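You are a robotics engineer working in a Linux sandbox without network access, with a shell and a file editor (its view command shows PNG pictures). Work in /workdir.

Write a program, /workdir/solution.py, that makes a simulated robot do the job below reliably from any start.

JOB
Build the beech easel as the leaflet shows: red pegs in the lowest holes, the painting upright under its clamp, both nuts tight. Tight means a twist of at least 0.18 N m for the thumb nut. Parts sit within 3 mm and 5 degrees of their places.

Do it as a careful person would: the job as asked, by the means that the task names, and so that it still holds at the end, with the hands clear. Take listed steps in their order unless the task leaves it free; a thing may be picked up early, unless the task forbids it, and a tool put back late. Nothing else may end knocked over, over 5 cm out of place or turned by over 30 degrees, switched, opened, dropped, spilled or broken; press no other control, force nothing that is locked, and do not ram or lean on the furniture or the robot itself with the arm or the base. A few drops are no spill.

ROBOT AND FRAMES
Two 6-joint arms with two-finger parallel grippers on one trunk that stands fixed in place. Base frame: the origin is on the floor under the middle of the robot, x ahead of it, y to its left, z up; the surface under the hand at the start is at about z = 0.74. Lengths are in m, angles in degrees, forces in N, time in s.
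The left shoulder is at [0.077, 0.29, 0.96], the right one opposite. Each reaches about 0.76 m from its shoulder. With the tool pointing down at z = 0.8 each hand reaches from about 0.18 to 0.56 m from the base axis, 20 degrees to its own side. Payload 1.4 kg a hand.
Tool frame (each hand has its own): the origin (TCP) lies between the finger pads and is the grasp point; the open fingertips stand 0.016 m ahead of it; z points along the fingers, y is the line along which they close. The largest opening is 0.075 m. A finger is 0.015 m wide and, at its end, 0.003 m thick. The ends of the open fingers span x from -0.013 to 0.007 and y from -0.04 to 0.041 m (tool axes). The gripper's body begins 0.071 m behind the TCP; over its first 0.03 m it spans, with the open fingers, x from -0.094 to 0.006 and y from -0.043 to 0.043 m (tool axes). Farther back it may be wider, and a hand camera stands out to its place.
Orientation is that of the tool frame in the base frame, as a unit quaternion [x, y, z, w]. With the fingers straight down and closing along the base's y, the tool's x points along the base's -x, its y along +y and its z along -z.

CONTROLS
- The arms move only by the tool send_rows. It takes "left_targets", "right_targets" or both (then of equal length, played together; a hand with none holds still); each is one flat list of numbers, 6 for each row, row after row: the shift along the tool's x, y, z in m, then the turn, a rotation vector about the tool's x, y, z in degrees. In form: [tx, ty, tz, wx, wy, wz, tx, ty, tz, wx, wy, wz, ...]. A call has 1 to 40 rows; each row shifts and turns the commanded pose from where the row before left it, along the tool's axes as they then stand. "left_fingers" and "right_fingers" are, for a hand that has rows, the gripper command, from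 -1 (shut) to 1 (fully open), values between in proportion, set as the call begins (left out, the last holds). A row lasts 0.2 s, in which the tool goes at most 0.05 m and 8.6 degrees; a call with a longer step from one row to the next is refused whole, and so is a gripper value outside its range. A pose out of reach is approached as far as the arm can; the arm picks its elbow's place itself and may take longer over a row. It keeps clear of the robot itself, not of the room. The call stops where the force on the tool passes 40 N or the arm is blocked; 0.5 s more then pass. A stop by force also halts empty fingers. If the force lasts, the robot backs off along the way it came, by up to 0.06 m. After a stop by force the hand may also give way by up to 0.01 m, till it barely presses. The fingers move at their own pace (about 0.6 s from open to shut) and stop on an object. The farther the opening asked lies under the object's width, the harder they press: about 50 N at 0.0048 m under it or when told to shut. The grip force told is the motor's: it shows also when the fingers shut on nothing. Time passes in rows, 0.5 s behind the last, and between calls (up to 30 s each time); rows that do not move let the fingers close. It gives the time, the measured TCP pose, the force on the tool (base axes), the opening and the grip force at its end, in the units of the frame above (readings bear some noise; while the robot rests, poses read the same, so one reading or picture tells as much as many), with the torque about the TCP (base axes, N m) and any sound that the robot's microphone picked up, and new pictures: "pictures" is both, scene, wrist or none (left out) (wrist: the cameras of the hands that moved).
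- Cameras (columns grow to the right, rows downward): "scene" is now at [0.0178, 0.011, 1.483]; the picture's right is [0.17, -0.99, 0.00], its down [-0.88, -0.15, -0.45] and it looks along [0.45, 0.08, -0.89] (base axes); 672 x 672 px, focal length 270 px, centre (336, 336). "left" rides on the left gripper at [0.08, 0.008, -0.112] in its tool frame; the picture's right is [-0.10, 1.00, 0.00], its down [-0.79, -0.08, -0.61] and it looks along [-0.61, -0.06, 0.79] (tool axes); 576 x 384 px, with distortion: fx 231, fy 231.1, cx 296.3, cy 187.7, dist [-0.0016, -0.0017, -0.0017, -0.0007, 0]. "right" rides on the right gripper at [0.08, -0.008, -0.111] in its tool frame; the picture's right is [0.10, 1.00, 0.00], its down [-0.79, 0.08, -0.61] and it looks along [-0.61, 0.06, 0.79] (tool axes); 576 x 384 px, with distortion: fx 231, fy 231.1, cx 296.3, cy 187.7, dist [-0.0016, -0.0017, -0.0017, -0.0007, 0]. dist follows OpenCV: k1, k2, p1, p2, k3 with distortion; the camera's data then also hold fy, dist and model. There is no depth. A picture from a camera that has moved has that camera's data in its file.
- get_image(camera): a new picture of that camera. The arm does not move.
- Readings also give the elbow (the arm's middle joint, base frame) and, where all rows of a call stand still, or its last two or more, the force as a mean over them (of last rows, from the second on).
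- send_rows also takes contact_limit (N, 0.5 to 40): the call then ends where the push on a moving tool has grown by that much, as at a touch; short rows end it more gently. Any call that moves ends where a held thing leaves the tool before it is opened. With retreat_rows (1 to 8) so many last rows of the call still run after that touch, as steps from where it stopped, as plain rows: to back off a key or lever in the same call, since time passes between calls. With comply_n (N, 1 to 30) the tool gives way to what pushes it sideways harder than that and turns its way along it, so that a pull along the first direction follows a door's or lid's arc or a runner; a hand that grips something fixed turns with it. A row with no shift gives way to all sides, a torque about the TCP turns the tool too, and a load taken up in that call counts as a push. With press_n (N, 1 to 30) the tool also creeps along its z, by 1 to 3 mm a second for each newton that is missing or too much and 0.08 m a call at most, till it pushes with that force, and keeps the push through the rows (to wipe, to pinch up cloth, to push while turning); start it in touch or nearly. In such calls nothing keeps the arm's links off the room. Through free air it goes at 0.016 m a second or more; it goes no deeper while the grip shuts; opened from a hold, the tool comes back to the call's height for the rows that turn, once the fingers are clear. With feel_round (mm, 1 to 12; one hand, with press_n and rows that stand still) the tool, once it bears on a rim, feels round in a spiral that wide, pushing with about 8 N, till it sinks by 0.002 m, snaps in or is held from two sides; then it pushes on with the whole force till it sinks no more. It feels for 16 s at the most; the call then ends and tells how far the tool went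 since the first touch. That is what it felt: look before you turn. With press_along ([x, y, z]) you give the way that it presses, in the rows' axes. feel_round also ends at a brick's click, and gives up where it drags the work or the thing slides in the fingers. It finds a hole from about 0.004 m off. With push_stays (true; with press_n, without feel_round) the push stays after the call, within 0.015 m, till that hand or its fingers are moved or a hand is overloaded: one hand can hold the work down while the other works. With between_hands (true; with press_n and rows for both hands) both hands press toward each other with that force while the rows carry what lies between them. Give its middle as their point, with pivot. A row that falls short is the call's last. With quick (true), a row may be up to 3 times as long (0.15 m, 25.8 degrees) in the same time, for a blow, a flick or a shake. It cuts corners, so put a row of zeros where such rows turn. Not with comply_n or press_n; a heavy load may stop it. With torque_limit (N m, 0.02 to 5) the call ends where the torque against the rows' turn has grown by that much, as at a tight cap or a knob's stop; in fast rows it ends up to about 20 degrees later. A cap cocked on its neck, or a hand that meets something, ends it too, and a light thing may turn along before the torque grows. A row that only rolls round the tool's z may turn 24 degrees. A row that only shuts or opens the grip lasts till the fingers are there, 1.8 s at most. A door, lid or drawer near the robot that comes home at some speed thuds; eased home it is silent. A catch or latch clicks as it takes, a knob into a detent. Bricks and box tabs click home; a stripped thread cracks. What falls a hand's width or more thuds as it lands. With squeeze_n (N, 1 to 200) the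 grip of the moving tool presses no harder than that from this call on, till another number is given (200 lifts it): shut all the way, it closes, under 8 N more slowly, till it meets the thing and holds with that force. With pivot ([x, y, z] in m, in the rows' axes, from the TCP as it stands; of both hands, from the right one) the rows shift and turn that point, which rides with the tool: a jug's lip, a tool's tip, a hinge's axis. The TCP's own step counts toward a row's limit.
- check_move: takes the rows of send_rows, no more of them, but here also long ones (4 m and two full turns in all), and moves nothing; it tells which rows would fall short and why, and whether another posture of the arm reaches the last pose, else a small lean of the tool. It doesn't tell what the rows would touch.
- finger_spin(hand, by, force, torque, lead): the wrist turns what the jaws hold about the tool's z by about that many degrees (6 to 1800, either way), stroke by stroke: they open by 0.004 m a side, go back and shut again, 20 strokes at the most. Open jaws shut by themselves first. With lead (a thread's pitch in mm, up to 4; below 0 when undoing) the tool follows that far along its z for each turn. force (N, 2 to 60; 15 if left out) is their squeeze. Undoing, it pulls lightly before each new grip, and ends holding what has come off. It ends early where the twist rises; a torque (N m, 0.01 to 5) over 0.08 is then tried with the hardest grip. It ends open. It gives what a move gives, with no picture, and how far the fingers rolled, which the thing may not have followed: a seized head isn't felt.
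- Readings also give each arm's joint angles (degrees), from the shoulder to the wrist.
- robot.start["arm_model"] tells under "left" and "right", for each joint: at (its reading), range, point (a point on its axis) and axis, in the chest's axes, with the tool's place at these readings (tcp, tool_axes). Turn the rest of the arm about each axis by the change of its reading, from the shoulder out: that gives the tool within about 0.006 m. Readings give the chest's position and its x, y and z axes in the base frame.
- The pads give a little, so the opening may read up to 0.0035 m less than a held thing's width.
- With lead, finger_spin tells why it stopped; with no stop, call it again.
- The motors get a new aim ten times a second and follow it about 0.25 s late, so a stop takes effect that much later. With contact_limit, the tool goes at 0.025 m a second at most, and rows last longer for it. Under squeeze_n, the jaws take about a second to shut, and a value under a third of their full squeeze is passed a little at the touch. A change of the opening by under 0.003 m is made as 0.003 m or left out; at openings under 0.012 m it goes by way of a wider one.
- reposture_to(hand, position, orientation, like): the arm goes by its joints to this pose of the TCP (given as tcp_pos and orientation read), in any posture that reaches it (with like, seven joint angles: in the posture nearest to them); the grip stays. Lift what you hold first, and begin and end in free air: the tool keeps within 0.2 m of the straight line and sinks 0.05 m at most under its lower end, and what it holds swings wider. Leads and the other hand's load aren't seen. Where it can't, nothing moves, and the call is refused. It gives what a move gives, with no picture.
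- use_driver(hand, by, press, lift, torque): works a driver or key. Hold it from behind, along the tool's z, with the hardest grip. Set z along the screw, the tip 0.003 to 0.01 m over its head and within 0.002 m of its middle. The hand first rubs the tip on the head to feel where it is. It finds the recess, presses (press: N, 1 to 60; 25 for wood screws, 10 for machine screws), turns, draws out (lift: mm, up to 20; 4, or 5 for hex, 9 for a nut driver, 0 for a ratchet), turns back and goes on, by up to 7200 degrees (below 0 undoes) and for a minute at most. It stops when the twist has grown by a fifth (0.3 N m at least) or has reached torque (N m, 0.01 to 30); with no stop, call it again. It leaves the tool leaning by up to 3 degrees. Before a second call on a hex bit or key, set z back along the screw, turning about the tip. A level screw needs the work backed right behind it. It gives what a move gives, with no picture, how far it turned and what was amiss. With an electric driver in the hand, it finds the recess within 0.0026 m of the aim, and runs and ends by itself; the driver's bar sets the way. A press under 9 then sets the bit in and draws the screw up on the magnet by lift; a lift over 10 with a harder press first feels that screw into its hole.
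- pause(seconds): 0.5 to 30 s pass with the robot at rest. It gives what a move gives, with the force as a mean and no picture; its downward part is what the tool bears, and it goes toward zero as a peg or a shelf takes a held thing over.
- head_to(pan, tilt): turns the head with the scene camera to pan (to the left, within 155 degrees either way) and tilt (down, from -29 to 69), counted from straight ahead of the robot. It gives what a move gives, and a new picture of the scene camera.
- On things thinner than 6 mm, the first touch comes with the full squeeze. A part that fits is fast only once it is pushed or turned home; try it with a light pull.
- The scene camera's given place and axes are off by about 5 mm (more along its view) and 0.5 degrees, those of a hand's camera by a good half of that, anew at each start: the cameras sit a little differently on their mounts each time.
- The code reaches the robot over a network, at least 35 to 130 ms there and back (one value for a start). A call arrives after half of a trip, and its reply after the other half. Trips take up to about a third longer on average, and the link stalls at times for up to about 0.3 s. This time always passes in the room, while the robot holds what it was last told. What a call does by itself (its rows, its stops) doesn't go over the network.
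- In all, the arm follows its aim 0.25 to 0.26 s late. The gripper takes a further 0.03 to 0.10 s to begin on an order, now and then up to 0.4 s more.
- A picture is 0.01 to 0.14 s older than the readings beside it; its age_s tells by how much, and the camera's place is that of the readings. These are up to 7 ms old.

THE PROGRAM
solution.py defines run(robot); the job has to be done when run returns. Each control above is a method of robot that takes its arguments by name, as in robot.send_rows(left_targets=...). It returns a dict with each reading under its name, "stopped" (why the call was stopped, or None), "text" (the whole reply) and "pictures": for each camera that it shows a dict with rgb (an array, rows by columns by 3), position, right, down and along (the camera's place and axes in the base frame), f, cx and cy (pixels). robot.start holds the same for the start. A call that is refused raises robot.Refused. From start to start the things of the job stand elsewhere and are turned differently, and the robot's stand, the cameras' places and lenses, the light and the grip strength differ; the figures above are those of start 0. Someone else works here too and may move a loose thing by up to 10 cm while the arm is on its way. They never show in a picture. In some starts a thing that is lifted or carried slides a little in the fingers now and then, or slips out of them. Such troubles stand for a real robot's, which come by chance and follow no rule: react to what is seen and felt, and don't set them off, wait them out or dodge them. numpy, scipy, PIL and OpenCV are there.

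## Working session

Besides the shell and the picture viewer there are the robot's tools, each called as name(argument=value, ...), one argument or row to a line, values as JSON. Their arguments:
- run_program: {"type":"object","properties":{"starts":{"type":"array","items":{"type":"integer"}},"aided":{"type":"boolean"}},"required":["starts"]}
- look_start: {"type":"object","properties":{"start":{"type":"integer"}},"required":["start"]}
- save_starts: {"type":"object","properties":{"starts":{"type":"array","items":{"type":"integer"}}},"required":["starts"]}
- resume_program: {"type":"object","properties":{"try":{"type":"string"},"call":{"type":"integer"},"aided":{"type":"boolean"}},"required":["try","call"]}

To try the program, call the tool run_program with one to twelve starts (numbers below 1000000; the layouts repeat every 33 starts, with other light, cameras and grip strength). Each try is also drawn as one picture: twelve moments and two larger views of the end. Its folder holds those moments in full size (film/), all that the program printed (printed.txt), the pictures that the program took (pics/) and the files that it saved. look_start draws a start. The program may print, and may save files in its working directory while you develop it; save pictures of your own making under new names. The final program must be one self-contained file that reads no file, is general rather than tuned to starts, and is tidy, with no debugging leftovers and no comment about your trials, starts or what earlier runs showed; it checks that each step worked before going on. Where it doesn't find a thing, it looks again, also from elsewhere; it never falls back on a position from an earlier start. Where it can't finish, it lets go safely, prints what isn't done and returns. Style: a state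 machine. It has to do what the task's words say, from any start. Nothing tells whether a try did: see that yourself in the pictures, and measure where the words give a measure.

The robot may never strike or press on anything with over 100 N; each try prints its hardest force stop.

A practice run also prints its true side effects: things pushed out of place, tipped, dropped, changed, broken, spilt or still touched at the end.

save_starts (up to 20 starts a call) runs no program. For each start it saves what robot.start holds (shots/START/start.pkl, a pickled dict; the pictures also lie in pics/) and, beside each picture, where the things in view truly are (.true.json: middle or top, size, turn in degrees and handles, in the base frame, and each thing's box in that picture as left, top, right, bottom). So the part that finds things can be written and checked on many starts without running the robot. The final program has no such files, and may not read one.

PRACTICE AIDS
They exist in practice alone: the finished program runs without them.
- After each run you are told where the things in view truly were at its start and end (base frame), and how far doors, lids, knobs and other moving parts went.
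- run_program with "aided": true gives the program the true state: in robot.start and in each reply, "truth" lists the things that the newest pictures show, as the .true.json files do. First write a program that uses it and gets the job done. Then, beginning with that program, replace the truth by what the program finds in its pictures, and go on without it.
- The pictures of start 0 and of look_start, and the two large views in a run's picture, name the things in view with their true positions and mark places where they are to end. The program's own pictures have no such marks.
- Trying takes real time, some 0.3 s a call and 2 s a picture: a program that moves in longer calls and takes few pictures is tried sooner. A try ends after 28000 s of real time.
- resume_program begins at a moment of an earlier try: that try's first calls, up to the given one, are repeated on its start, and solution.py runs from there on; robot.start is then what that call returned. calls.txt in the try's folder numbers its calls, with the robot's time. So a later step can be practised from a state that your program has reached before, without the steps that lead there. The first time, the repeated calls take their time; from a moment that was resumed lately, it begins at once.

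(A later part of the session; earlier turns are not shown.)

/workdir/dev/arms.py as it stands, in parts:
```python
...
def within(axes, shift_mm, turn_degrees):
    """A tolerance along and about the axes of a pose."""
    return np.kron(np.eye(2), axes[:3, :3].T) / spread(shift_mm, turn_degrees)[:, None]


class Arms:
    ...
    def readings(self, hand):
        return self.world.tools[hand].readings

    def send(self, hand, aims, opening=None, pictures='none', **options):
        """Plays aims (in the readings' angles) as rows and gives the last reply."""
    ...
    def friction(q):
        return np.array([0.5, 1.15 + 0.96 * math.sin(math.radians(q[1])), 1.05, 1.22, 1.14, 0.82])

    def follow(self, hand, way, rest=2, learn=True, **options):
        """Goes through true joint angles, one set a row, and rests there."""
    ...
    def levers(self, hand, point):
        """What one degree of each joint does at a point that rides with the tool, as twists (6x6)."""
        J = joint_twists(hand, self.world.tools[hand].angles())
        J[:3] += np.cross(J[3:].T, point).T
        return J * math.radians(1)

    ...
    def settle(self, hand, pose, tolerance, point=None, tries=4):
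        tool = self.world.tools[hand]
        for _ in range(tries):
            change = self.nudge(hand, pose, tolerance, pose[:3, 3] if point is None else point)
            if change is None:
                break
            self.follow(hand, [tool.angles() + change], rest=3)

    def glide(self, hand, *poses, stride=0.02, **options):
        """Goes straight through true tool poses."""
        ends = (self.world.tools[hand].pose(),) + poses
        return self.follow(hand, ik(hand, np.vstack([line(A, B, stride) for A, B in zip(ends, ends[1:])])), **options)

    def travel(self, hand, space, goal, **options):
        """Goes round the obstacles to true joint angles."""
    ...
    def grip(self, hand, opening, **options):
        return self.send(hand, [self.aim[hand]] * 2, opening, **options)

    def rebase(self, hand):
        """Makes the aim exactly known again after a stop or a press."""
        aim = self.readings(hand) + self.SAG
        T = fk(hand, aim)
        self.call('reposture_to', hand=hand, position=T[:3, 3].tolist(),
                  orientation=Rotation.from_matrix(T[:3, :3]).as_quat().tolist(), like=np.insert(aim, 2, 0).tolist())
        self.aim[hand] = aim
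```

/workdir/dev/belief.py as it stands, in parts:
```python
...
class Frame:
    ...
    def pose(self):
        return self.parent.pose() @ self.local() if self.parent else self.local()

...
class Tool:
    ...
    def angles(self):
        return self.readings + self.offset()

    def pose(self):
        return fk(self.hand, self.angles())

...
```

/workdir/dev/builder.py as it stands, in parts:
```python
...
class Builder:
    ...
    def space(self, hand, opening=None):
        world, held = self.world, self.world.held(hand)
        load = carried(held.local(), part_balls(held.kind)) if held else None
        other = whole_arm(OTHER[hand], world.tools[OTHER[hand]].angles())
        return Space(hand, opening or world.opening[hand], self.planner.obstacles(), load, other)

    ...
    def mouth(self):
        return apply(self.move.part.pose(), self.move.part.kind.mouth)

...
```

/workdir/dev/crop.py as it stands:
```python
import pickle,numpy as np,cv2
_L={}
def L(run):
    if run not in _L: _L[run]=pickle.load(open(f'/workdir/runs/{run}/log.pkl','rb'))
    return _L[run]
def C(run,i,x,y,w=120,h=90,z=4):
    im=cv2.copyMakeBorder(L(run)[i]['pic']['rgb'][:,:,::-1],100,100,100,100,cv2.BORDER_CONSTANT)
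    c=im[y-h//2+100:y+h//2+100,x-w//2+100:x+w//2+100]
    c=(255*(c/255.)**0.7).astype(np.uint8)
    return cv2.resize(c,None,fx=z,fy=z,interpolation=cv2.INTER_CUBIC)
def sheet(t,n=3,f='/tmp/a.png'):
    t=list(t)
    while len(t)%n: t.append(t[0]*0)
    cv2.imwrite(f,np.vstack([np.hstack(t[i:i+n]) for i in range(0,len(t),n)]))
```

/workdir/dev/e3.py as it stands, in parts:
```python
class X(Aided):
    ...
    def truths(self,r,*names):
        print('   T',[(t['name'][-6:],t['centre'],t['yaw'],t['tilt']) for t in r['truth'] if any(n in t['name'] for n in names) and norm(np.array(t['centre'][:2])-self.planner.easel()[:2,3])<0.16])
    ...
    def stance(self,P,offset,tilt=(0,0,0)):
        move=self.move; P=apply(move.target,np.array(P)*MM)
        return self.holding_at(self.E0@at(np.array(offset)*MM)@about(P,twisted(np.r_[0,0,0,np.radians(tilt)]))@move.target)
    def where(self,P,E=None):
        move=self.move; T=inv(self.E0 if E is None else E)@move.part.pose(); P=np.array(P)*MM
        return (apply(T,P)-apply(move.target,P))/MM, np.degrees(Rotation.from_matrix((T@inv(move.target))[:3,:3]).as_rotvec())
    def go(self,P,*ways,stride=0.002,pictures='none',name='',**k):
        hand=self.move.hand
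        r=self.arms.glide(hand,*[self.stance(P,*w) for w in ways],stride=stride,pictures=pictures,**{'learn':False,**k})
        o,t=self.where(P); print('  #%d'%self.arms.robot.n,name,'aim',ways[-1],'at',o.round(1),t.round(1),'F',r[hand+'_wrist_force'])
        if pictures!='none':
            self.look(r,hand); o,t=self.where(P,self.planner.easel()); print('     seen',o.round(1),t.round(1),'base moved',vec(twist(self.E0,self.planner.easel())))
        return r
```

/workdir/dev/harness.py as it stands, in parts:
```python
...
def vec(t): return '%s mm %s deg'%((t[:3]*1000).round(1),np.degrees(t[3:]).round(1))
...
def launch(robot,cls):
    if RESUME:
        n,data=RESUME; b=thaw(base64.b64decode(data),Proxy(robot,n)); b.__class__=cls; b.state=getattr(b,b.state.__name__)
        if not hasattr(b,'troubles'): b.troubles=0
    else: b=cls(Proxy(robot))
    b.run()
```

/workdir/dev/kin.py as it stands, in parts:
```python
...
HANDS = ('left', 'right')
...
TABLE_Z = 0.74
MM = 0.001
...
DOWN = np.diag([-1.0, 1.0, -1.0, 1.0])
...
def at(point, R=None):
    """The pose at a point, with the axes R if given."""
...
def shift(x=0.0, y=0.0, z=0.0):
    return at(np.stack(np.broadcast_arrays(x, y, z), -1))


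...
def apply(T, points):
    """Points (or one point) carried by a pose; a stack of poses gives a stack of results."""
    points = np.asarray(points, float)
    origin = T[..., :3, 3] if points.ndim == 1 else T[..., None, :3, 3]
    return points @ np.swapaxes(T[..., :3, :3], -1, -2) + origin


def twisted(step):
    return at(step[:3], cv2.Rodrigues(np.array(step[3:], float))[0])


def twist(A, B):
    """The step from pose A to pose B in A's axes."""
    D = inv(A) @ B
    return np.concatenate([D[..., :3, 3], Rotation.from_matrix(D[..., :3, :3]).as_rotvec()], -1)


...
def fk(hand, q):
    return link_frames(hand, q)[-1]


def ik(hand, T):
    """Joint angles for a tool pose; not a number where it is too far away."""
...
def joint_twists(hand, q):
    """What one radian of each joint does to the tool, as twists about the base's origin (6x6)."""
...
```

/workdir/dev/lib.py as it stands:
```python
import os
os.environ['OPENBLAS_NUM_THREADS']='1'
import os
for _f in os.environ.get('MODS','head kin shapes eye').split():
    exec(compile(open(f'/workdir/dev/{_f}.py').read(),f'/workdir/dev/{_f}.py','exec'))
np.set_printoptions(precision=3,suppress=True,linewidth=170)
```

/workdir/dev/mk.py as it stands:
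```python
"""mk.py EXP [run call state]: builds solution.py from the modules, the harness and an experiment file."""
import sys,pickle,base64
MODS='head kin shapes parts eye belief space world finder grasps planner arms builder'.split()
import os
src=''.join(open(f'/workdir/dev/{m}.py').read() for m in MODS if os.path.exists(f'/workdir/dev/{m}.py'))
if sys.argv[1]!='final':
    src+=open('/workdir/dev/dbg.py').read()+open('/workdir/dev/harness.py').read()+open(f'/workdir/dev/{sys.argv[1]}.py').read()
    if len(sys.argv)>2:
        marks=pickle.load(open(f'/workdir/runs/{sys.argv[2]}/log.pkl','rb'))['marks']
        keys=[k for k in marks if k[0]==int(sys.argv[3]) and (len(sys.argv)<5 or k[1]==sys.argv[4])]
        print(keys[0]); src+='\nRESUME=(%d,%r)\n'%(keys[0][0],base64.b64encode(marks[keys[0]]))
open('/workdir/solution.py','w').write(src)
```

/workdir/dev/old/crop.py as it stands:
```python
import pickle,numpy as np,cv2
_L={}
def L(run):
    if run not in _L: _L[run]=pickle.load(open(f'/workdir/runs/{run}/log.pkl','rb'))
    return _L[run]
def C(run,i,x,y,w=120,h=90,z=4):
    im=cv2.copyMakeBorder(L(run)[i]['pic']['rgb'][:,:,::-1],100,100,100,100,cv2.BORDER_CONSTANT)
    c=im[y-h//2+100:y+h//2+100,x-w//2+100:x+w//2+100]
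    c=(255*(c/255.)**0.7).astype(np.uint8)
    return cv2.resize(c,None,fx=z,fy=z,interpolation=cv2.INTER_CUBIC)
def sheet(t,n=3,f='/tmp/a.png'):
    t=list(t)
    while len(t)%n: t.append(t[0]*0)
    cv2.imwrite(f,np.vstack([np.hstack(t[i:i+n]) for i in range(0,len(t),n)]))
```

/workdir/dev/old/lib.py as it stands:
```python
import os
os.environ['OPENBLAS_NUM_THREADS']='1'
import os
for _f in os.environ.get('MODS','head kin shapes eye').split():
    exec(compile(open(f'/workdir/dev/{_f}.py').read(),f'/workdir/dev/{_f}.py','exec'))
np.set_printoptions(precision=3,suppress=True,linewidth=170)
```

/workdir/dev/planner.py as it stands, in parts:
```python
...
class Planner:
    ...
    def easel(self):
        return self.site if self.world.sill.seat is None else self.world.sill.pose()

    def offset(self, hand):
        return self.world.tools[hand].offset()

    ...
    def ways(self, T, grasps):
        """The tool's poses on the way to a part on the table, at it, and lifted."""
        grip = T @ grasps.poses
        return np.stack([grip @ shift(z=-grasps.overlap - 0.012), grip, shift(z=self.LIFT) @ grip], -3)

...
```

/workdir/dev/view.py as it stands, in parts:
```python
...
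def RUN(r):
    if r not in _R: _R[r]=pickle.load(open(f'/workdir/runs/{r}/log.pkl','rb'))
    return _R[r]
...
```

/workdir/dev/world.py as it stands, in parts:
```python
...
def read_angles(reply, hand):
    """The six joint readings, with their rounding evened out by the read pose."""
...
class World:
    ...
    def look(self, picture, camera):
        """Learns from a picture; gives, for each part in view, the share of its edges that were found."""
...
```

```bash
cd /workdir/dev; cat > t_k.py <<'E'
from view import *
rows=[]
for run in ['017_start0','020_start0','021_start0']:
    L=RUN(run); 
    aim={}
    for n,name,kw,r in L['log']:
        if name=='reposture_to':
            aim[kw['hand']]=at(kw['position'],Rotation.from_quat(kw['orientation']).as_matrix()); cnt=0
        elif name=='send_rows':
            for h in HANDS:
                if h+'_targets' in kw and h in aim:
                    for row in np.reshape(kw[h+'_targets'],(-1,6)): aim[h]=aim[h]@twisted(np.r_[row[:3],np.radians(row[3:])])
                    if r['stopped']: del aim[h]; continue
                    q=read_angles(r,h); a=ik(h,aim[h]); J=joint_twists(h,q); p=fk(h,q)[:3,3]; J[:3]+=np.cross(J[3:].T,p).T
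                    tau=J.T@np.r_[r[h+'_wrist_force'],r[h+'_wrist_torque']]
                    rows.append(np.r_[np.radians(a-q),tau])
rows=np.array(rows); print(len(rows))
for j in range(6):
    x,y=rows[:,j],-rows[:,6+j]; k,b=np.polyfit(x,y,1); print(j+1,'k %.1f b %.2f res %.3f  sd(x) %.2f deg'%(k,b,np.std(y-k*x-b),np.degrees(x.std())), 'reverse k %.1f'%(1/np.polyfit(y,x,1)[0]))
E
python3 t_k.py
```

```text
129
1 k 9.4 b -0.05 res 0.241  sd(x) 0.07 deg reverse k 3719.8
2 k 11.5 b -0.27 res 0.746  sd(x) 0.32 deg reverse k 1568.6
3 k 50.0 b -0.21 res 0.791  sd(x) 0.34 deg reverse k 405.4
4 k 2.0 b -0.19 res 0.611  sd(x) 0.39 deg reverse k 4047.7
5 k 1.1 b 0.01 res 0.087  sd(x) 0.13 deg reverse k 1268.2
6 k 5.1 b 0.03 res 0.095  sd(x) 0.15 deg reverse k 250.6
```

```bash
cd /workdir/dev; cat t_lag.py; cat t_lag4.py; ls ../runs/*/*.pkl
```

```text
from view import *
np.set_printoptions(precision=2,suppress=True,linewidth=200)
def loads(h,q):
    F=link_frames(h,q); J=joint_twists(h,q)
    pts=[(apply(F[0],[0,0,0.132]),1.3,2),(apply(F[1],[-0.05,0,0.12]),1.0,3),(apply(F[2],[-0.04,0,0.06]),0.45,4),(apply(F[3],[0,0,0]),0.4,5),(apply(F[5],[-0.03,0,-0.09]),0.85,6)]
    t=np.zeros(6)
    for p,m,n in pts:
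        v=J[:3]+np.cross(J[3:].T,p).T
        t[:n]+=9.81*m*v[2,:n]
    return t
for s in (0,2,17,19):
    D=pickle.load(open(f'/workdir/runs/014_start{s}/lag.pkl','rb'))
    for h in HANDS:
        d=[x for x in D if x[0]==h and x[1]>0]
        G=np.array([loads(h,x[5]) for x in d]); L=np.array([x[4]-x[5] for x in d]); W=np.array([np.sign(x[3]-x[2]) for x in d]); M=np.array([abs(x[5]-x[2]) for x in d])
        out=[]
        for j in range(6):
            k=M[:,j]>0.7
            A=np.c_[np.ones(len(d)),G[:,j],W[:,j],W[:,j]*abs(G[:,j])][k]
            c=np.linalg.lstsq(np.vstack([A,np.eye(4)*0.01]),np.r_[L[k,j],np.zeros(4)],rcond=None)[0]
            out.append('%s %.2f'%(c,(A@c-L[k,j]).std()))
        print(s,h[0],' | '.join(out))
print(G.min(0),G.max(0))
exec(open('t_lag.py').read().split('for s in')[0])
im=np.full((900,1600,3),255,np.uint8)
cols=[(255,0,0),(0,0,255),(0,160,0),(0,0,0),(255,0,255),(0,160,255),(160,160,0),(120,120,120)]
for i,(s,hh) in enumerate(itertools.product((0,2,17,19),HANDS)):
    D=[x for x in pickle.load(open(f'/workdir/runs/014_start{s}/lag.pkl','rb')) if x[0]==hh]
    for n,(h,k,q0,q,aim,r) in enumerate(D):
        for j,oy in((2,220),(0,660)):
          if abs(r-q0)[j]>0.4:
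            lag=(aim-r)[j]*(1 if j else 2)
            cv2.circle(im,(int((r[2]-30)*7),int(oy-lag*100)),3,cols[i],-1)
            cv2.circle(im,(int(800+n*12),int(oy-lag*100)),3,cols[i],-1)
for oy in (220,660):
  for v in (-1,0,1): cv2.line(im,(0,oy+v*100),(1600,oy+v*100),(200,200,200))
cv2.imwrite('/tmp/a.png',im)
# FK against read pose
for n,c,kw,r in RUN('017_start0')['log'][-12:]:
    q=np.array(r['right_joint angles'])[[0,1,3,4,5,6]]; print(n,q,vec(twist(fk('right',q),read_pose(r,'right'))))
../runs/006_start0/log.pkl
../runs/006_start1/log.pkl
../runs/007_start0/log.pkl
../runs/009_start0/log.pkl
../runs/009_start1/log.pkl
../runs/010_start0/log.pkl
../runs/011_start0/log.pkl
../runs/012_start0/log.pkl
../runs/012_start1/log.pkl
../runs/012_start2/log.pkl
../runs/012_start3/log.pkl
../runs/012_start4/log.pkl
../runs/012_start5/log.pkl
../runs/013_start0/log.pkl
../runs/014_start0/lag.pkl
../runs/014_start0/log.pkl
../runs/014_start17/lag.pkl
../runs/014_start17/log.pkl
../runs/014_start19/lag.pkl
../runs/014_start19/log.pkl
../runs/014_start2/lag.pkl
../runs/014_start2/log.pkl
../runs/015_start0/log.pkl
../runs/016_start0/log.pkl
../runs/017_start0/log.pkl
../runs/018_start0/log.pkl
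../runs/019_start0/log.pkl
../runs/020_start0/log.pkl
../runs/020_start0/nud.pkl
../runs/021_start0/log.pkl
```

```bash
cd /workdir/dev; cat e3.py > e6.py; cat >> e6.py <<'E'
class E(X):
    def align(self):
        move,hand,A=self.move,self.move.hand,self.arms
        A.rebase(hand); q=A.readings(hand); rng=np.random.default_rng(0); X=[];Y=[]
        for k in range(14):
            a=q+A.SAG+0.6*A.friction(q)*rng.choice([-1,1],6)
            r=A.send(hand,[a]*5); p=A.readings(hand); J=A.levers(hand,np.zeros(3))
            J=joint_twists(hand,p); c=fk(hand,p)[:3,3]; J[:3]+=np.cross(J[3:].T,c).T
            X.append(np.radians(a-p)); Y.append(-J.T@np.r_[r[hand+'_wrist_force'],r[hand+'_wrist_torque']])
        X=np.array(X);Y=np.array(Y)
        for j in range(6):
            k,b=np.polyfit(X[:,j],Y[:,j],1); print(j+1,'k %.1f b %.2f res %.3f'%(k,b,np.std(Y[:,j]-k*X[:,j]-b)))
        print(A.readings(hand)-q, q)
        print(np.linalg.lstsq(np.c_[X,np.ones(len(X))],Y,rcond=None)[0].T)
def run(robot): launch(robot,E)
E
cd ..; python3 dev/mk.py e6 017_start0 82
```

```text
(82, 'offer')
```

resume_program(
  try="017_start0",
  call=82,
  aided=true,
)

```text
start 0: the program ran to its end; ended at 258 s after 16 calls; force stops 0; side effects: ea foot1 is still touched; picture: runs/022_start0/film.png
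truly, at the start (base frame, m): easel sill middle [0.465, -0.088, 0.754], turned 79.0 degrees; easel foot middle [0.364, 0.382, 0.754], turned -140.0 degrees; easel foot middle [0.373, -0.097, 0.754], turned -171.0 degrees; dipper rail middle [0.264, -0.058, 0.754], turned -69.0 degrees; dipper cup middle [0.3, -0.282, 0.757], turned -91.0 degrees; easel upright middle [0.495, 0.245, 0.752], turned -91.0 degrees; ledge peg middle [0.3, 0.157, 0.748], turned -100.0 degrees; easel upright middle [0.496, 0.285, 0.752], turned -90.0 degrees; ledge peg middle [0.343, 0.198, 0.748], turned -107.0 degrees; easel ledge middle [0.613, -0.152, 0.751], turned 174.0 degrees; small canvas painting middle [0.595, 0.383, 0.79], turned -51.0 degrees; canvas clamp middle [0.425, -0.281, 0.751], turned -1.0 degrees; head rail middle [0.471, 0.126, 0.746], turned 130.0 degrees; thumb nut middle [0.552, -0.073, 0.749], turned -55.0 degrees; thumb nut middle [0.545, -0.253, 0.749], turned -137.0 degrees
truly, at the end (base frame, m): easel sill middle [0.301, 0.16, 0.754], turned 90.0 degrees; easel foot middle [0.364, 0.382, 0.754], turned -140.0 degrees; easel foot middle [0.354, 0.1, 0.807], turned 90.0 degrees; dipper rail middle [0.264, -0.058, 0.754], turned -69.0 degrees; dipper cup middle [0.3, -0.282, 0.757], turned -91.0 degrees; easel upright middle [0.418, 0.418, 0.752], turned 30.0 degrees; ledge peg middle [0.421, -0.008, 0.748], turned -160.0 degrees; easel upright middle [0.496, 0.285, 0.752], turned -90.0 degrees; easel ledge middle [0.613, -0.152, 0.751], turned 174.0 degrees; small canvas painting middle [0.595, 0.383, 0.79], turned -51.0 degrees; canvas clamp middle [0.425, -0.281, 0.751], turned -1.0 degrees; head rail middle [0.541, 0.12, 0.746], turned 60.0 degrees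; thumb nut middle [0.552, -0.073, 0.749], turned -55.0 degrees; thumb nut middle [0.545, -0.253, 0.749], turned -137.0 degrees
#82 228s offer foot right seat 0
  look#83 foot:0.86 pain:0.44 sill[2.5 0.8 0. ] foot[ 2.4 -0.4 -0.6]
#83 234s align foot right seat 0
1 k -0.6 b -0.06 res 0.237
2 k 10.2 b -0.18 res 0.407
3 k 0.8 b 0.01 res 0.553
4 k 4.9 b 0.11 res 0.499
5 k 4.0 b 0.02 res 0.080
6 k 6.0 b -0.03 res 0.079
[ 0.12 -0.07  1.13  0.03 -0.07 -0.15] [52.99 65.78 38.57 74.46 91.51 54.16]
[[  2.6    1.37  19.42   6.15 -11.03  -1.48  -0.02]
 [  8.8    9.08   7.    -2.54 -10.49 -13.61  -0.13]
 [ 27.92   0.99   8.35   1.45 -20.84 -11.52   0.02]
 [ 33.12  -5.6    6.84   4.43 -21.11  -5.86   0.1 ]
 [  0.61   0.28  -6.33  -2.79   5.21  -1.38   0.01]
 [  2.43  -0.43   0.76  -1.52   4.68   4.84  -0.02]]
```

```bash
cd /workdir/dev; cat > e6.py <<'E'
class E(Aided):
    def choose(self):
        A=self.arms; hand='left'; tool=self.world.tools[hand]
        G=shift(0.36,0.085,TABLE_Z+0.016)@DOWN
        A.travel(hand,self.space(hand),ik(hand,shift(z=0.05)@G),opening=0.0); A.glide(hand,shift(z=0.005)@G)
        A.rebase(hand); D=[]
        for d in [(0,0,5),(0,0,10),(0,0,20),(0,0,30),(0,0,40),(10,0,40),(20,0,40),(0,0,40),(-20,0,40),(0,0,40),(0,20,40),(0,0,40),(0,-20,40),(0,0,40),(0,0,20),(0,0,10),(0,0,0)]:
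            a=ik(hand,shift(d[0]*MM,d[1]*MM,-d[2]*MM)@G)-tool.offset()
            r=A.send(hand,list(np.linspace(A.aim[hand],a,5)[1:])+[a]*4); p=A.readings(hand)
            J=joint_twists(hand,p); c=fk(hand,p)[:3,3]; J[:3]+=np.cross(J[3:].T,c).T
            tau=-J.T@np.r_[r[hand+'_wrist_force'],r[hand+'_wrist_torque']]
            print(d,'tip',((apply(tool.pose(),[0,0,0.016])-[0.36,0.085,TABLE_Z])/MM).round(1),'F',r[hand+'_wrist_force'],'defl',(a-p).round(2),'tau',tau.round(2))
            D.append((a,p,tau))
        X=np.radians([a-p for a,p,t in D]); Y=np.array([t for a,p,t in D])
        for j in range(6):
            k,b=np.polyfit(X[:,j],Y[:,j],1); print(j+1,'k %.1f b %.2f res %.3f'%(k,b,np.std(Y[:,j]-k*X[:,j]-b)))
        A.glide(hand,shift(z=0.03)@G)
def run(robot): launch(robot,E)
E
cd ..; python3 dev/mk.py e6
```

```text
(no output)
```

run_program(
  starts=[0],
  aided=true,
)

```text
start 0: the program ran to its end; ended at 67 s after 26 calls; force stops 0; side effects: none; picture: runs/023_start0/film.png
truly, at the start (base frame, m): easel sill middle [0.465, -0.088, 0.754], turned 79.0 degrees; easel foot middle [0.364, 0.382, 0.754], turned -140.0 degrees; easel foot middle [0.373, -0.097, 0.754], turned -171.0 degrees; dipper rail middle [0.264, -0.058, 0.754], turned -69.0 degrees; dipper cup middle [0.3, -0.282, 0.757], turned -91.0 degrees; easel upright middle [0.495, 0.245, 0.752], turned -91.0 degrees; ledge peg middle [0.3, 0.157, 0.748], turned -100.0 degrees; easel upright middle [0.496, 0.285, 0.752], turned -90.0 degrees; ledge peg middle [0.343, 0.198, 0.748], turned -107.0 degrees; easel ledge middle [0.613, -0.152, 0.751], turned 174.0 degrees; small canvas painting middle [0.595, 0.383, 0.79], turned -51.0 degrees;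 canvas clamp middle [0.425, -0.281, 0.751], turned -1.0 degrees; head rail middle [0.471, 0.126, 0.746], turned 130.0 degrees; thumb nut middle [0.552, -0.073, 0.749], turned -55.0 degrees; thumb nut middle [0.545, -0.253, 0.749], turned -137.0 degrees
truly, at the end (base frame, m): easel sill middle [0.465, -0.088, 0.754], turned 79.0 degrees; easel foot middle [0.364, 0.382, 0.754], turned -140.0 degrees; easel foot middle [0.373, -0.097, 0.754], turned -171.0 degrees; dipper rail middle [0.264, -0.058, 0.754], turned -69.0 degrees; dipper cup middle [0.3, -0.282, 0.757], turned -91.0 degrees; easel upright middle [0.495, 0.245, 0.752], turned -91.0 degrees; ledge peg middle [0.3, 0.157, 0.748], turned -100.0 degrees; easel upright middle [0.496, 0.285, 0.752], turned -90.0 degrees; ledge peg middle [0.343, 0.198, 0.748], turned -107.0 degrees; easel ledge middle [0.613, -0.152, 0.751], turned 174.0 degrees; small canvas painting middle [0.595, 0.383, 0.79], turned -51.0 degrees; canvas clamp middle [0.425, -0.281, 0.751], turned -1.0 degrees; head rail middle [0.531, 0.063, 0.746], turned 130.0 degrees; thumb nut middle [0.552, -0.073, 0.749], turned -55.0 degrees; thumb nut middle [0.545, -0.253, 0.749], turned -137.0 degrees
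16] 180.0
#5 14s choose 
(0, 0, 5) tip [ 1.9 -0.5  3.3] F [1.3, 0.5, 0.8] defl [ 0.14  0.94  0.57 -1.33  0.1   0.02] tau [ 0.44  0.42  0.43  0.15 -0.17  0.01]
(0, 0, 10) tip [ 3.9 -1.9  2.2] F [-0.2, 0.0, 1.4] defl [ 0.11  1.54  0.65 -1.44  0.09 -0.  ] tau [-0.06  0.41  0.12 -0.13  0.06  0.02]
(0, 0, 20) tip [ 4.1 -2.   0.2] F [-1.6, 1.5, 9.4] defl [ 0.11  2.64  0.84 -2.71  0.09  0.  ] tau [ 0.16  2.89  0.75 -0.82  0.1   0.01]
(0, 0, 30) tip [ 3.9 -2.1  0.1] F [-2.3, 1.9, 14.2] defl [ 0.09  4.05  0.93 -4.24  0.1  -0.01] tau [ 0.06  4.38  1.2  -1.22  0.24  0.1 ]
(0, 0, 40) tip [ 3.9 -2.2 -0.3] F [-4.2, 3.3, 18.8] defl [ 0.09  5.43  1.02 -5.76  0.13 -0.01] tau [ 0.11  5.57  1.08 -1.9   0.35  0.12]
(10, 0, 40) tip [ 5.1 -1.4 -0.1] F [-4.1, 3.4, 19.4] defl [-0.2   5.41  0.54 -6.71  0.71 -0.32] tau [ 0.23  5.76  1.11 -2.07  0.37  0.07]
(20, 0, 40) tip [ 5.8 -1.3  0. ] F [-6.0, 4.3, 19.3] defl [-0.46  5.23  0.22 -7.86  1.59 -0.43] tau [ 0.11  5.33  0.26 -2.68  0.47  0.1 ]
(0, 0, 40) tip [ 4.  -2.7 -0.1] F [1.6, 0.9, 21.6] defl [ 0.67  4.34  2.8  -7.54  1.65  1.01] tau [ 0.62  7.64  3.73 -0.8   0.37  0.02]
(-20, 0, 40) tip [ 2.4 -2.7 -0.6] F [3.2, 2.7, 22.7] defl [ 1.36  4.8   3.   -4.92 -0.03  1.79] tau [ 1.42  8.13  4.32 -0.36 -0.14  0.18]
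(0, 0, 40) tip [ 4.1 -2.1 -0.7] F [-4.2, 3.3, 20.4] defl [ 0.01  5.34  1.1  -5.76 -0.06  0.22] tau [ 0.08  6.12  1.33 -1.97  0.36  0.15]
(0, 20, 40) tip [ 5.4  0.2 -0.5] F [0.8, -0.9, 21.1] defl [-0.6   4.44  2.89 -5.71  3.18 -0.97] tau [-0.12  7.53  3.88 -0.5   0.73 -0.08]
(0, 0, 40) tip [ 4.  -2.8 -0.4] F [-3.8, 4.4, 20.3] defl [ 0.91  5.34  0.92 -5.42  2.17  1.11] tau [ 0.47  6.    1.19 -2.05  0.3   0.2 ]
(0, -20, 40) tip [ 3.  -4.2 -0.1] F [-2.9, 6.7, 20.2] defl [ 1.56  5.4   0.56 -7.29 -0.98  2.24] tau [ 1.37  5.91  0.95 -2.31 -0.26  0.34]
(0, 0, 40) tip [ 3.8 -2.  -0.3] F [1.2, 0.9, 21.3] defl [-0.02  4.45  2.73 -7.64 -0.11  0.15] tau [ 0.51  7.51  3.59 -0.83  0.23  0.07]
(0, 0, 20) tip [ 4.2 -1.9  0.5] F [2.9, -0.5, 11.2] defl [ 0.02  2.01  2.01 -4.   -0.12  0.17] tau [0.45 4.39 2.81 0.12 0.02 0.01]
(0, 0, 10) tip [ 4.2 -2.   0.8] F [2.9, -1.4, 7.7] defl [ 0.03  0.72  1.72 -2.34 -0.08  0.18] tau [ 0.16  3.27  2.43  0.39  0.06 -0.02]
(0, 0, 0) tip [ 4.2 -2.   1.1] F [3.0, -2.4, 2.4] defl [ 0.03 -0.46  1.23 -0.52 -0.07  0.18] tau [-0.11  1.6   1.87  0.81  0.12 -0.08]
1 k 39.0 b 0.19 res 0.218
2 k 57.0 b 1.27 res 1.413
3 k 81.7 b -0.16 res 0.260
4 k 19.2 b 0.65 res 0.669
5 k 10.6 b 0.10 res 0.155
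6 k 5.5 b 0.04 res 0.071
```

```bash
cd /workdir/dev; cat >> e3.py <<'E'
    KJ=np.array([50,60,80,20,10,10.])
    def lean(self,P,*ways,rows=3,pictures='none',name='',**k):
        """ways: (offset, tilt, force)"""
        hand,A=self.move.hand,self.arms; tool=self.world.tools[hand]
        J=A.levers(hand,apply(self.move.part.pose(),np.array(P)*MM))/math.radians(1)
        qs=[tool.angles()]+[ik(hand,self.stance(P,o,t))+np.degrees(J[:3].T@self.E0[:3,:3]@np.array(F,float)/self.KJ) for o,t,F in ways]
        way=np.vstack([np.linspace(a,b,max(rows,int(np.abs(b-a).max()/0.8))+1)[1:] for a,b in zip(qs,qs[1:])])
        r=A.follow(hand,way,pictures=pictures,**{'learn':False,**k})
        o,t=self.where(P); print('  #%d'%self.arms.robot.n,name,'aim',*ways[-1],'at',o.round(1),t.round(1),'F',(self.E0[:3,:3].T@r[hand+'_wrist_force']).round(1))
        if pictures!='none':
            self.look(r,hand); o,t=self.where(P,self.planner.easel()); print('     seen',o.round(1),t.round(1),'base moved',vec(twist(self.E0,self.planner.easel())))
        return r
E
cat e3.py > e5.py; cat >> e5.py <<'E'
class E(X):
    def align(self):
        move,hand,A=self.move,self.move.hand,self.arms; P=(12,38.7,0); Z=(0,0,0)
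        for k in range(4):
            A.rebase(hand); self.E0=self.planner.easel(); T=(-9,8,0)
            self.go(P,((-3,5,36),T),stride=0.01,pictures='wrist',learn=True); self.E0=self.planner.easel()
            A.settle(hand,self.stance(P,(-3,5,32),T),within(self.E0,(0.7,1,2),1.5),self.mouth())
            self.lean(P,((-3,5,24),T,(0,0,-0.7)))
            self.lean(P,((1,5,23),T,(2.5,0,-0.7)))
            self.lean(P,((1,5,20),(-9,2,0),(2.5,0,-0.7)))
            if self.where(P)[0][2]<25:
                self.lean(P,((0,5,16),(-9,0,0),Z),pictures='wrist'); self.E0=self.planner.easel()
                self.lean(P,((0,-1,16),(-9,0,0),(0,-1.5,0)))
                self.lean(P,((0,-1,10),Z,(0,-1.5,0)))
                if self.where(P)[0][2]<12.5:
                    self.lean(P,((0,self.where(P)[0][1],0),Z,(0,0,-2)))
            r=A.grip(hand,None,pictures='wrist'); self.look(r,hand); self.truths(r,'sill','foot'); self.E0=self.planner.easel()
            o,t=self.where(P); print('   end',o.round(1),t.round(1))
            if k==3:
                self.lean(P,((0,0,0),Z,(0,0,-12)));self.lean(P,((0,0,0),Z,(0,0,0)))
            r=self.go(P,((0,0,40),(0,0,0)),stride=0.004)
def run(robot): launch(robot,E)
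E
cd ..; python3 dev/mk.py e5 017_start0 82
```

```text
(82, 'offer')
```

resume_program(
  try="017_start0",
  call=82,
  aided=true,
)

```text
start 0: the program ran to its end; ended at 344 s after 41 calls; force stops 0; side effects: ea foot1 is still touched; ea sill is still touched; picture: runs/024_start0/film.png
truly, at the start (base frame, m): easel sill middle [0.465, -0.088, 0.754], turned 79.0 degrees; easel foot middle [0.364, 0.382, 0.754], turned -140.0 degrees; easel foot middle [0.373, -0.097, 0.754], turned -171.0 degrees; dipper rail middle [0.264, -0.058, 0.754], turned -69.0 degrees; dipper cup middle [0.3, -0.282, 0.757], turned -91.0 degrees; easel upright middle [0.495, 0.245, 0.752], turned -91.0 degrees; ledge peg middle [0.3, 0.157, 0.748], turned -100.0 degrees; easel upright middle [0.496, 0.285, 0.752], turned -90.0 degrees; ledge peg middle [0.343, 0.198, 0.748], turned -107.0 degrees; easel ledge middle [0.613, -0.152, 0.751], turned 174.0 degrees; small canvas painting middle [0.595, 0.383, 0.79], turned -51.0 degrees; canvas clamp middle [0.425, -0.281, 0.751], turned -1.0 degrees; head rail middle [0.471, 0.126, 0.746], turned 130.0 degrees; thumb nut middle [0.552, -0.073, 0.749], turned -55.0 degrees; thumb nut middle [0.545, -0.253, 0.749], turned -137.0 degrees
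truly, at the end (base frame, m): easel sill middle [0.335, 0.172, 0.754], turned 92.0 degrees; easel foot middle [0.364, 0.382, 0.754], turned -140.0 degrees; easel foot middle [0.39, 0.114, 0.764], turned 88.0 degrees; dipper rail middle [0.264, -0.058, 0.754], turned -69.0 degrees; dipper cup middle [0.3, -0.282, 0.757], turned -91.0 degrees; easel upright middle [0.418, 0.418, 0.752], turned 30.0 degrees; ledge peg middle [0.421, -0.008, 0.748], turned -160.0 degrees; easel upright middle [0.496, 0.285, 0.752], turned -90.0 degrees; easel ledge middle [0.613, -0.152, 0.751], turned 174.0 degrees; small canvas painting middle [0.595, 0.383, 0.79], turned -51.0 degrees; canvas clamp middle [0.425, -0.281, 0.751], turned -1.0 degrees; head rail middle [0.541, 0.12, 0.746], turned 60.0 degrees; thumb nut middle [0.552, -0.073, 0.749], turned -55.0 degrees; thumb nut middle [0.545, -0.253, 0.749], turned -137.0 degrees
aim (1, 5, 20) (-9, 2, 0) (2.5, 0, -0.7) at [15.   9.1 21.6] [-9.  -0.2  0. ] F [2.2 0.6 0.7]
  #103  aim (0, 5, 16) (-9, 0, 0) (0, 0, 0) at [ 5.2  3.9 19.4] [-9.5 -1.1 -0. ] F [ 0.3 -0.2 -1. ]
  look#103 foot:0.74 pain:0.21 sill[2.4 0.7 0.1] foot[1.9 0.1 0. ]
     seen [-0.5  6.5 18.9] [-9.6 -0.8 -0.7] base moved [ 5.3 -1.6 -0. ] mm [-0.  -0.   0.8] deg
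  #104  aim (0, -1, 16) (-9, 0, 0) (0, -1.5, 0) at [-4.3 -8.9 17.5] [-10.    0.5  -0.7] F [-3.9  2.8 -0.8]
  #105  aim (0, -1, 10) (0, 0, 0) (0, -1.5, 0) at [ -3.3 -11.   10.6] [-1.4  0.4 -0.9] F [ 3.7 -3.9  0.9]
  #106  aim (0, np.float64(-10.952549416375524), 0) (0, 0, 0) (0, 0, -2) at [-2.5 -8.9 -0.7] [0.4 0.5 0.3] F [-5.3  4.3 -0.5]
  look#107 foot:0.82 sill[ 2.4 -1.   0. ] foot[ 2.6 -1.1 -0.5]
   T [('l sill', [0.325, 0.165, 0.754], 91.0, 0), ('l foot', [0.379, 0.11, 0.755], 91.0, 0)]
   end [-0.3  0.2  0.4] [-0.   0.5 -0.1]
  #108  aim ((0, 0, 40), (0, 0, 0)) at [-4.1  4.3 36.8] [0.8 0.9 0.3] F [-0.7, -1.0, -0.7]
  #110  aim ((-3, 5, 36), (-9, 8, 0)) at [-2.1  6.  35.2] [-8.6  7.7  0. ] F [0.7, 1.1, -0.3]
  look#110 foot:0.82 dipp:0.44 pain:0.31 sill[3.1 0.1 0. ] foot[ 2.7 -0.5 -0.3]
     seen [-1.9  5.5 34.5] [-8.7  7.9  0.9] base moved [0.1 0.3 0. ] mm [-0.   0.  -0.7] deg
  settle 1.9 6.5 2.3 1.0 [ 0.1 -0.2  1.  -0.1 -0.2  0.1]
  #114  aim (-3, 5, 24) (-9, 8, 0) (0, 0, -0.7) at [-3.5  5.7 25. ] [-8.9  8.2  0.1] F [0.  0.6 0.6]
  #115  aim (1, 5, 23) (-9, 8, 0) (2.5, 0, -0.7) at [13.5  9.2 21.7] [-8.8  5.9 -0.2] F [ 2.7 -1.9 -0. ]
  #116  aim (1, 5, 20) (-9, 2, 0) (2.5, 0, -0.7) at [15.2  9.2 21.6] [-9.2 -0.6  0.3] F [-0.6  0.7  0.6]
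  #117  aim (0, 5, 16) (-9, 0, 0) (0, 0, 0) at [ 6.5  4.3 18.3] [-9.4 -1.2  0. ] F [ 0.4 -0.5  0.1]
  look#117 foot:0.73 pain:0.21 sill[ 3.  -0.3  0. ] foot[ 1.8 -0.6 -0.2]
     seen [-0.4  6.4 17.8] [-9.5 -1.1 -0.2] base moved [ 7.6 -1.  -0. ] mm [-0.  -0.   0.4] deg
  #118  aim (0, -1, 16) (-9, 0, 0) (0, -1.5, 0) at [ -2.7 -10.4  17.3] [-10.2   0.2  -0.6] F [-2.3  1.9 -0.1]
  #120  aim (0, -1, 10) (0, 0, 0) (0, -1.5, 0) at [-2.5 -7.  12.6] [-0.3 -0.6 -1. ] F [ 1.  -0.1  6.1]
  look#121 foot:0.87 sill[ 2.2 -0.9 -0. ] foot[ 2.2 -1.1 -0.5]
   T [('l sill', [0.336, 0.172, 0.754], 93.0, 0), ('l foot', [0.389, 0.116, 0.769], 90.0, 2)]
   end [-0.4  2.2 14.7] [-0.1 -1.  -2.6]
Trouble: the right arm cannot reach there.
#121 340s recover foot right seat 0
Trouble: the right arm cannot reach there.
#122 343s recover foot right seat 0
Trouble: the right arm cannot reach there.
```

```bash
cd /workdir; cat runs/024_start0/printed.txt | cut -c1-200 | head -42
```

```text
#82 228s offer foot right seat 0
  look#83 foot:0.85 sill[2.5 0.8 0. ] foot[ 2.6  0.2 -0.5]
#83 234s align foot right seat 0
  #85  aim ((-3, 5, 36), (-9, 8, 0)) at [-4.3  7.7 30.9] [-8.1  8.1  0.1] F [0.7, 1.9, -0.4]
  look#85 foot:0.82 sill[2.5 0.8 0. ] foot[ 2.4 -0.5 -0.1]
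     seen [-4.   8.7 29.8] [-8.4  8.5  0.4] base moved [-0.1  0.   0. ] mm [-0.  0.  0.] deg
  settle 4.1 1.8 [-0.1 -0.8  1.5  0.1 -0.2 -0.3]
  #87  aim (-3, 5, 24) (-9, 8, 0) (0, 0, -0.7) at [-2.6  5.6 24.4] [-9.   8.1  0.2] F [-0.8  0.8  1.4]
  #88  aim (1, 5, 23) (-9, 8, 0) (2.5, 0, -0.7) at [13.3  8.2 23.3] [-8.8  6.  -0.5] F [ 0.3 -0.1 -1.1]
  #89  aim (1, 5, 20) (-9, 2, 0) (2.5, 0, -0.7) at [13.8  9.2 21.7] [-8.8 -0.2  0. ] F [ 1.1 -0.6 -0.8]
  #90  aim (0, 5, 16) (-9, 0, 0) (0, 0, 0) at [ 3.6  4.4 18. ] [-9.3 -0.7  0. ] F [ 1.1 -0.9 -1.3]
  look#90 foot:0.76 pain:0.22 sill[2.6 0.6 0.1] foot[ 2.7 -0.1 -0.6]
     seen [-0.6  6.5 17.1] [-9.7 -0.2 -0.3] base moved [ 3.8 -1.1  0. ] mm [-0.  -0.   0.5] deg
  #91  aim (0, -1, 16) (-9, 0, 0) (0, -1.5, 0) at [-3.8 -8.  15.6] [-10.    0.6  -0.6] F [ 1.2 -0.8 -0.6]
  #92  aim (0, -1, 10) (0, 0, 0) (0, -1.5, 0) at [ -3.3 -10.7  11.1] [-1.2  0.2 -0.7] F [-5.5  2.6 -1.7]
  #93  aim (0, np.float64(-10.696201220638864), 0) (0, 0, 0) (0, 0, -2) at [-3.6 -8.6 -0.4] [0.5 0.7 0.2] F [-4.4  3.9  1.5]
  look#94 foot:0.80 sill[ 2.9 -0.2  0. ] foot[ 2.7 -0.1 -1. ]
   T [('l sill', [0.313, 0.162, 0.754], 90.0, 0), ('l foot', [0.366, 0.106, 0.755], 91.0, 1)]
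   end [-0.5  0.5 -0.1] [0.1 1.  0.7]
  #95  aim ((0, 0, 40), (0, 0, 0)) at [-1.8  1.3 37.2] [0.4 0.6 0. ] F [-1.0, -0.6, -0.5]
  #97  aim ((-3, 5, 36), (-9, 8, 0)) at [-4.9  7.9 31.5] [-8.3  8.3  0.1] F [1.8, 2.1, -0.4]
  look#97 foot:0.80 sill[2.8 0.4 0.1] foot[ 2.7 -0.6 -0.6]
     seen [-3.6  7.9 30.3] [-8.4  8.6  0.2] base moved [-1.4  1.   0. ] mm [-0.  -0.   0.1] deg
  settle 3.1 2.5 1.6 [-0.2  0.4  1.5  0.2 -0.4 -0.1]
  #100  aim (-3, 5, 24) (-9, 8, 0) (0, 0, -0.7) at [-5.9  6.8 24.8] [-9.   8.8  0.2] F [ 1.3 -0.7  0.8]
  #101  aim (1, 5, 23) (-9, 8, 0) (2.5, 0, -0.7) at [15.7  7.6 24.2] [-9.1  5.6 -0.3] F [ 1.8 -0.7 -1.2]
  #102  aim (1, 5, 20) (-9, 2, 0) (2.5, 0, -0.7) at [15.   9.1 21.6] [-9.  -0.2  0. ] F [2.2 0.6 0.7]
  #103  aim (0, 5, 16) (-9, 0, 0) (0, 0, 0) at [ 5.2  3.9 19.4] [-9.5 -1.1 -0. ] F [ 0.3 -0.2 -1. ]
  look#103 foot:0.74 pain:0.21 sill[2.4 0.7 0.1] foot[1.9 0.1 0. ]
     seen [-0.5  6.5 18.9] [-9.6 -0.8 -0.7] base moved [ 5.3 -1.6 -0. ] mm [-0.  -0.   0.8] deg
  #104  aim (0, -1, 16) (-9, 0, 0) (0, -1.5, 0) at [-4.3 -8.9 17.5] [-10.    0.5  -0.7] F [-3.9  2.8 -0.8]
  #105  aim (0, -1, 10) (0, 0, 0) (0, -1.5, 0) at [ -3.3 -11.   10.6] [-1.4  0.4 -0.9] F [ 3.7 -3.9  0.9]
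  #106  aim (0, np.float64(-10.952549416375524), 0) (0, 0, 0) (0, 0, -2) at [-2.5 -8.9 -0.7] [0.4 0.5 0.3] F [-5.3  4.3 -0.5]
  look#107 foot:0.82 sill[ 2.4 -1.   0. ] foot[ 2.6 -1.1 -0.5]
   T [('l sill', [0.325, 0.165, 0.754], 91.0, 0), ('l foot', [0.379, 0.11, 0.755], 91.0, 0)]
   end [-0.3  0.2  0.4] [-0.   0.5 -0.1]
  #108  aim ((0, 0, 40), (0, 0, 0)) at [-4.1  4.3 36.8] [0.8 0.9 0.3] F [-0.7, -1.0, -0.7]
  #110  aim ((-3, 5, 36), (-9, 8, 0)) at [-2.1  6.  35.2] [-8.6  7.7  0. ] F [0.7, 1.1, -0.3]
  look#110 foot:0.82 dipp:0.44 pain:0.31 sill[3.1 0.1 0. ] foot[ 2.7 -0.5 -0.3]
     seen [-1.9  5.5 34.5] [-8.7  7.9  0.9] base moved [0.1 0.3 0. ] mm [-0.   0.  -0.7] deg
  settle 1.9 6.5 2.3 1.0 [ 0.1 -0.2  1.  -0.1 -0.2  0.1]
  #114  aim (-3, 5, 24) (-9, 8, 0) (0, 0, -0.7) at [-3.5  5.7 25. ] [-8.9  8.2  0.1] F [0.  0.6 0.6]
```

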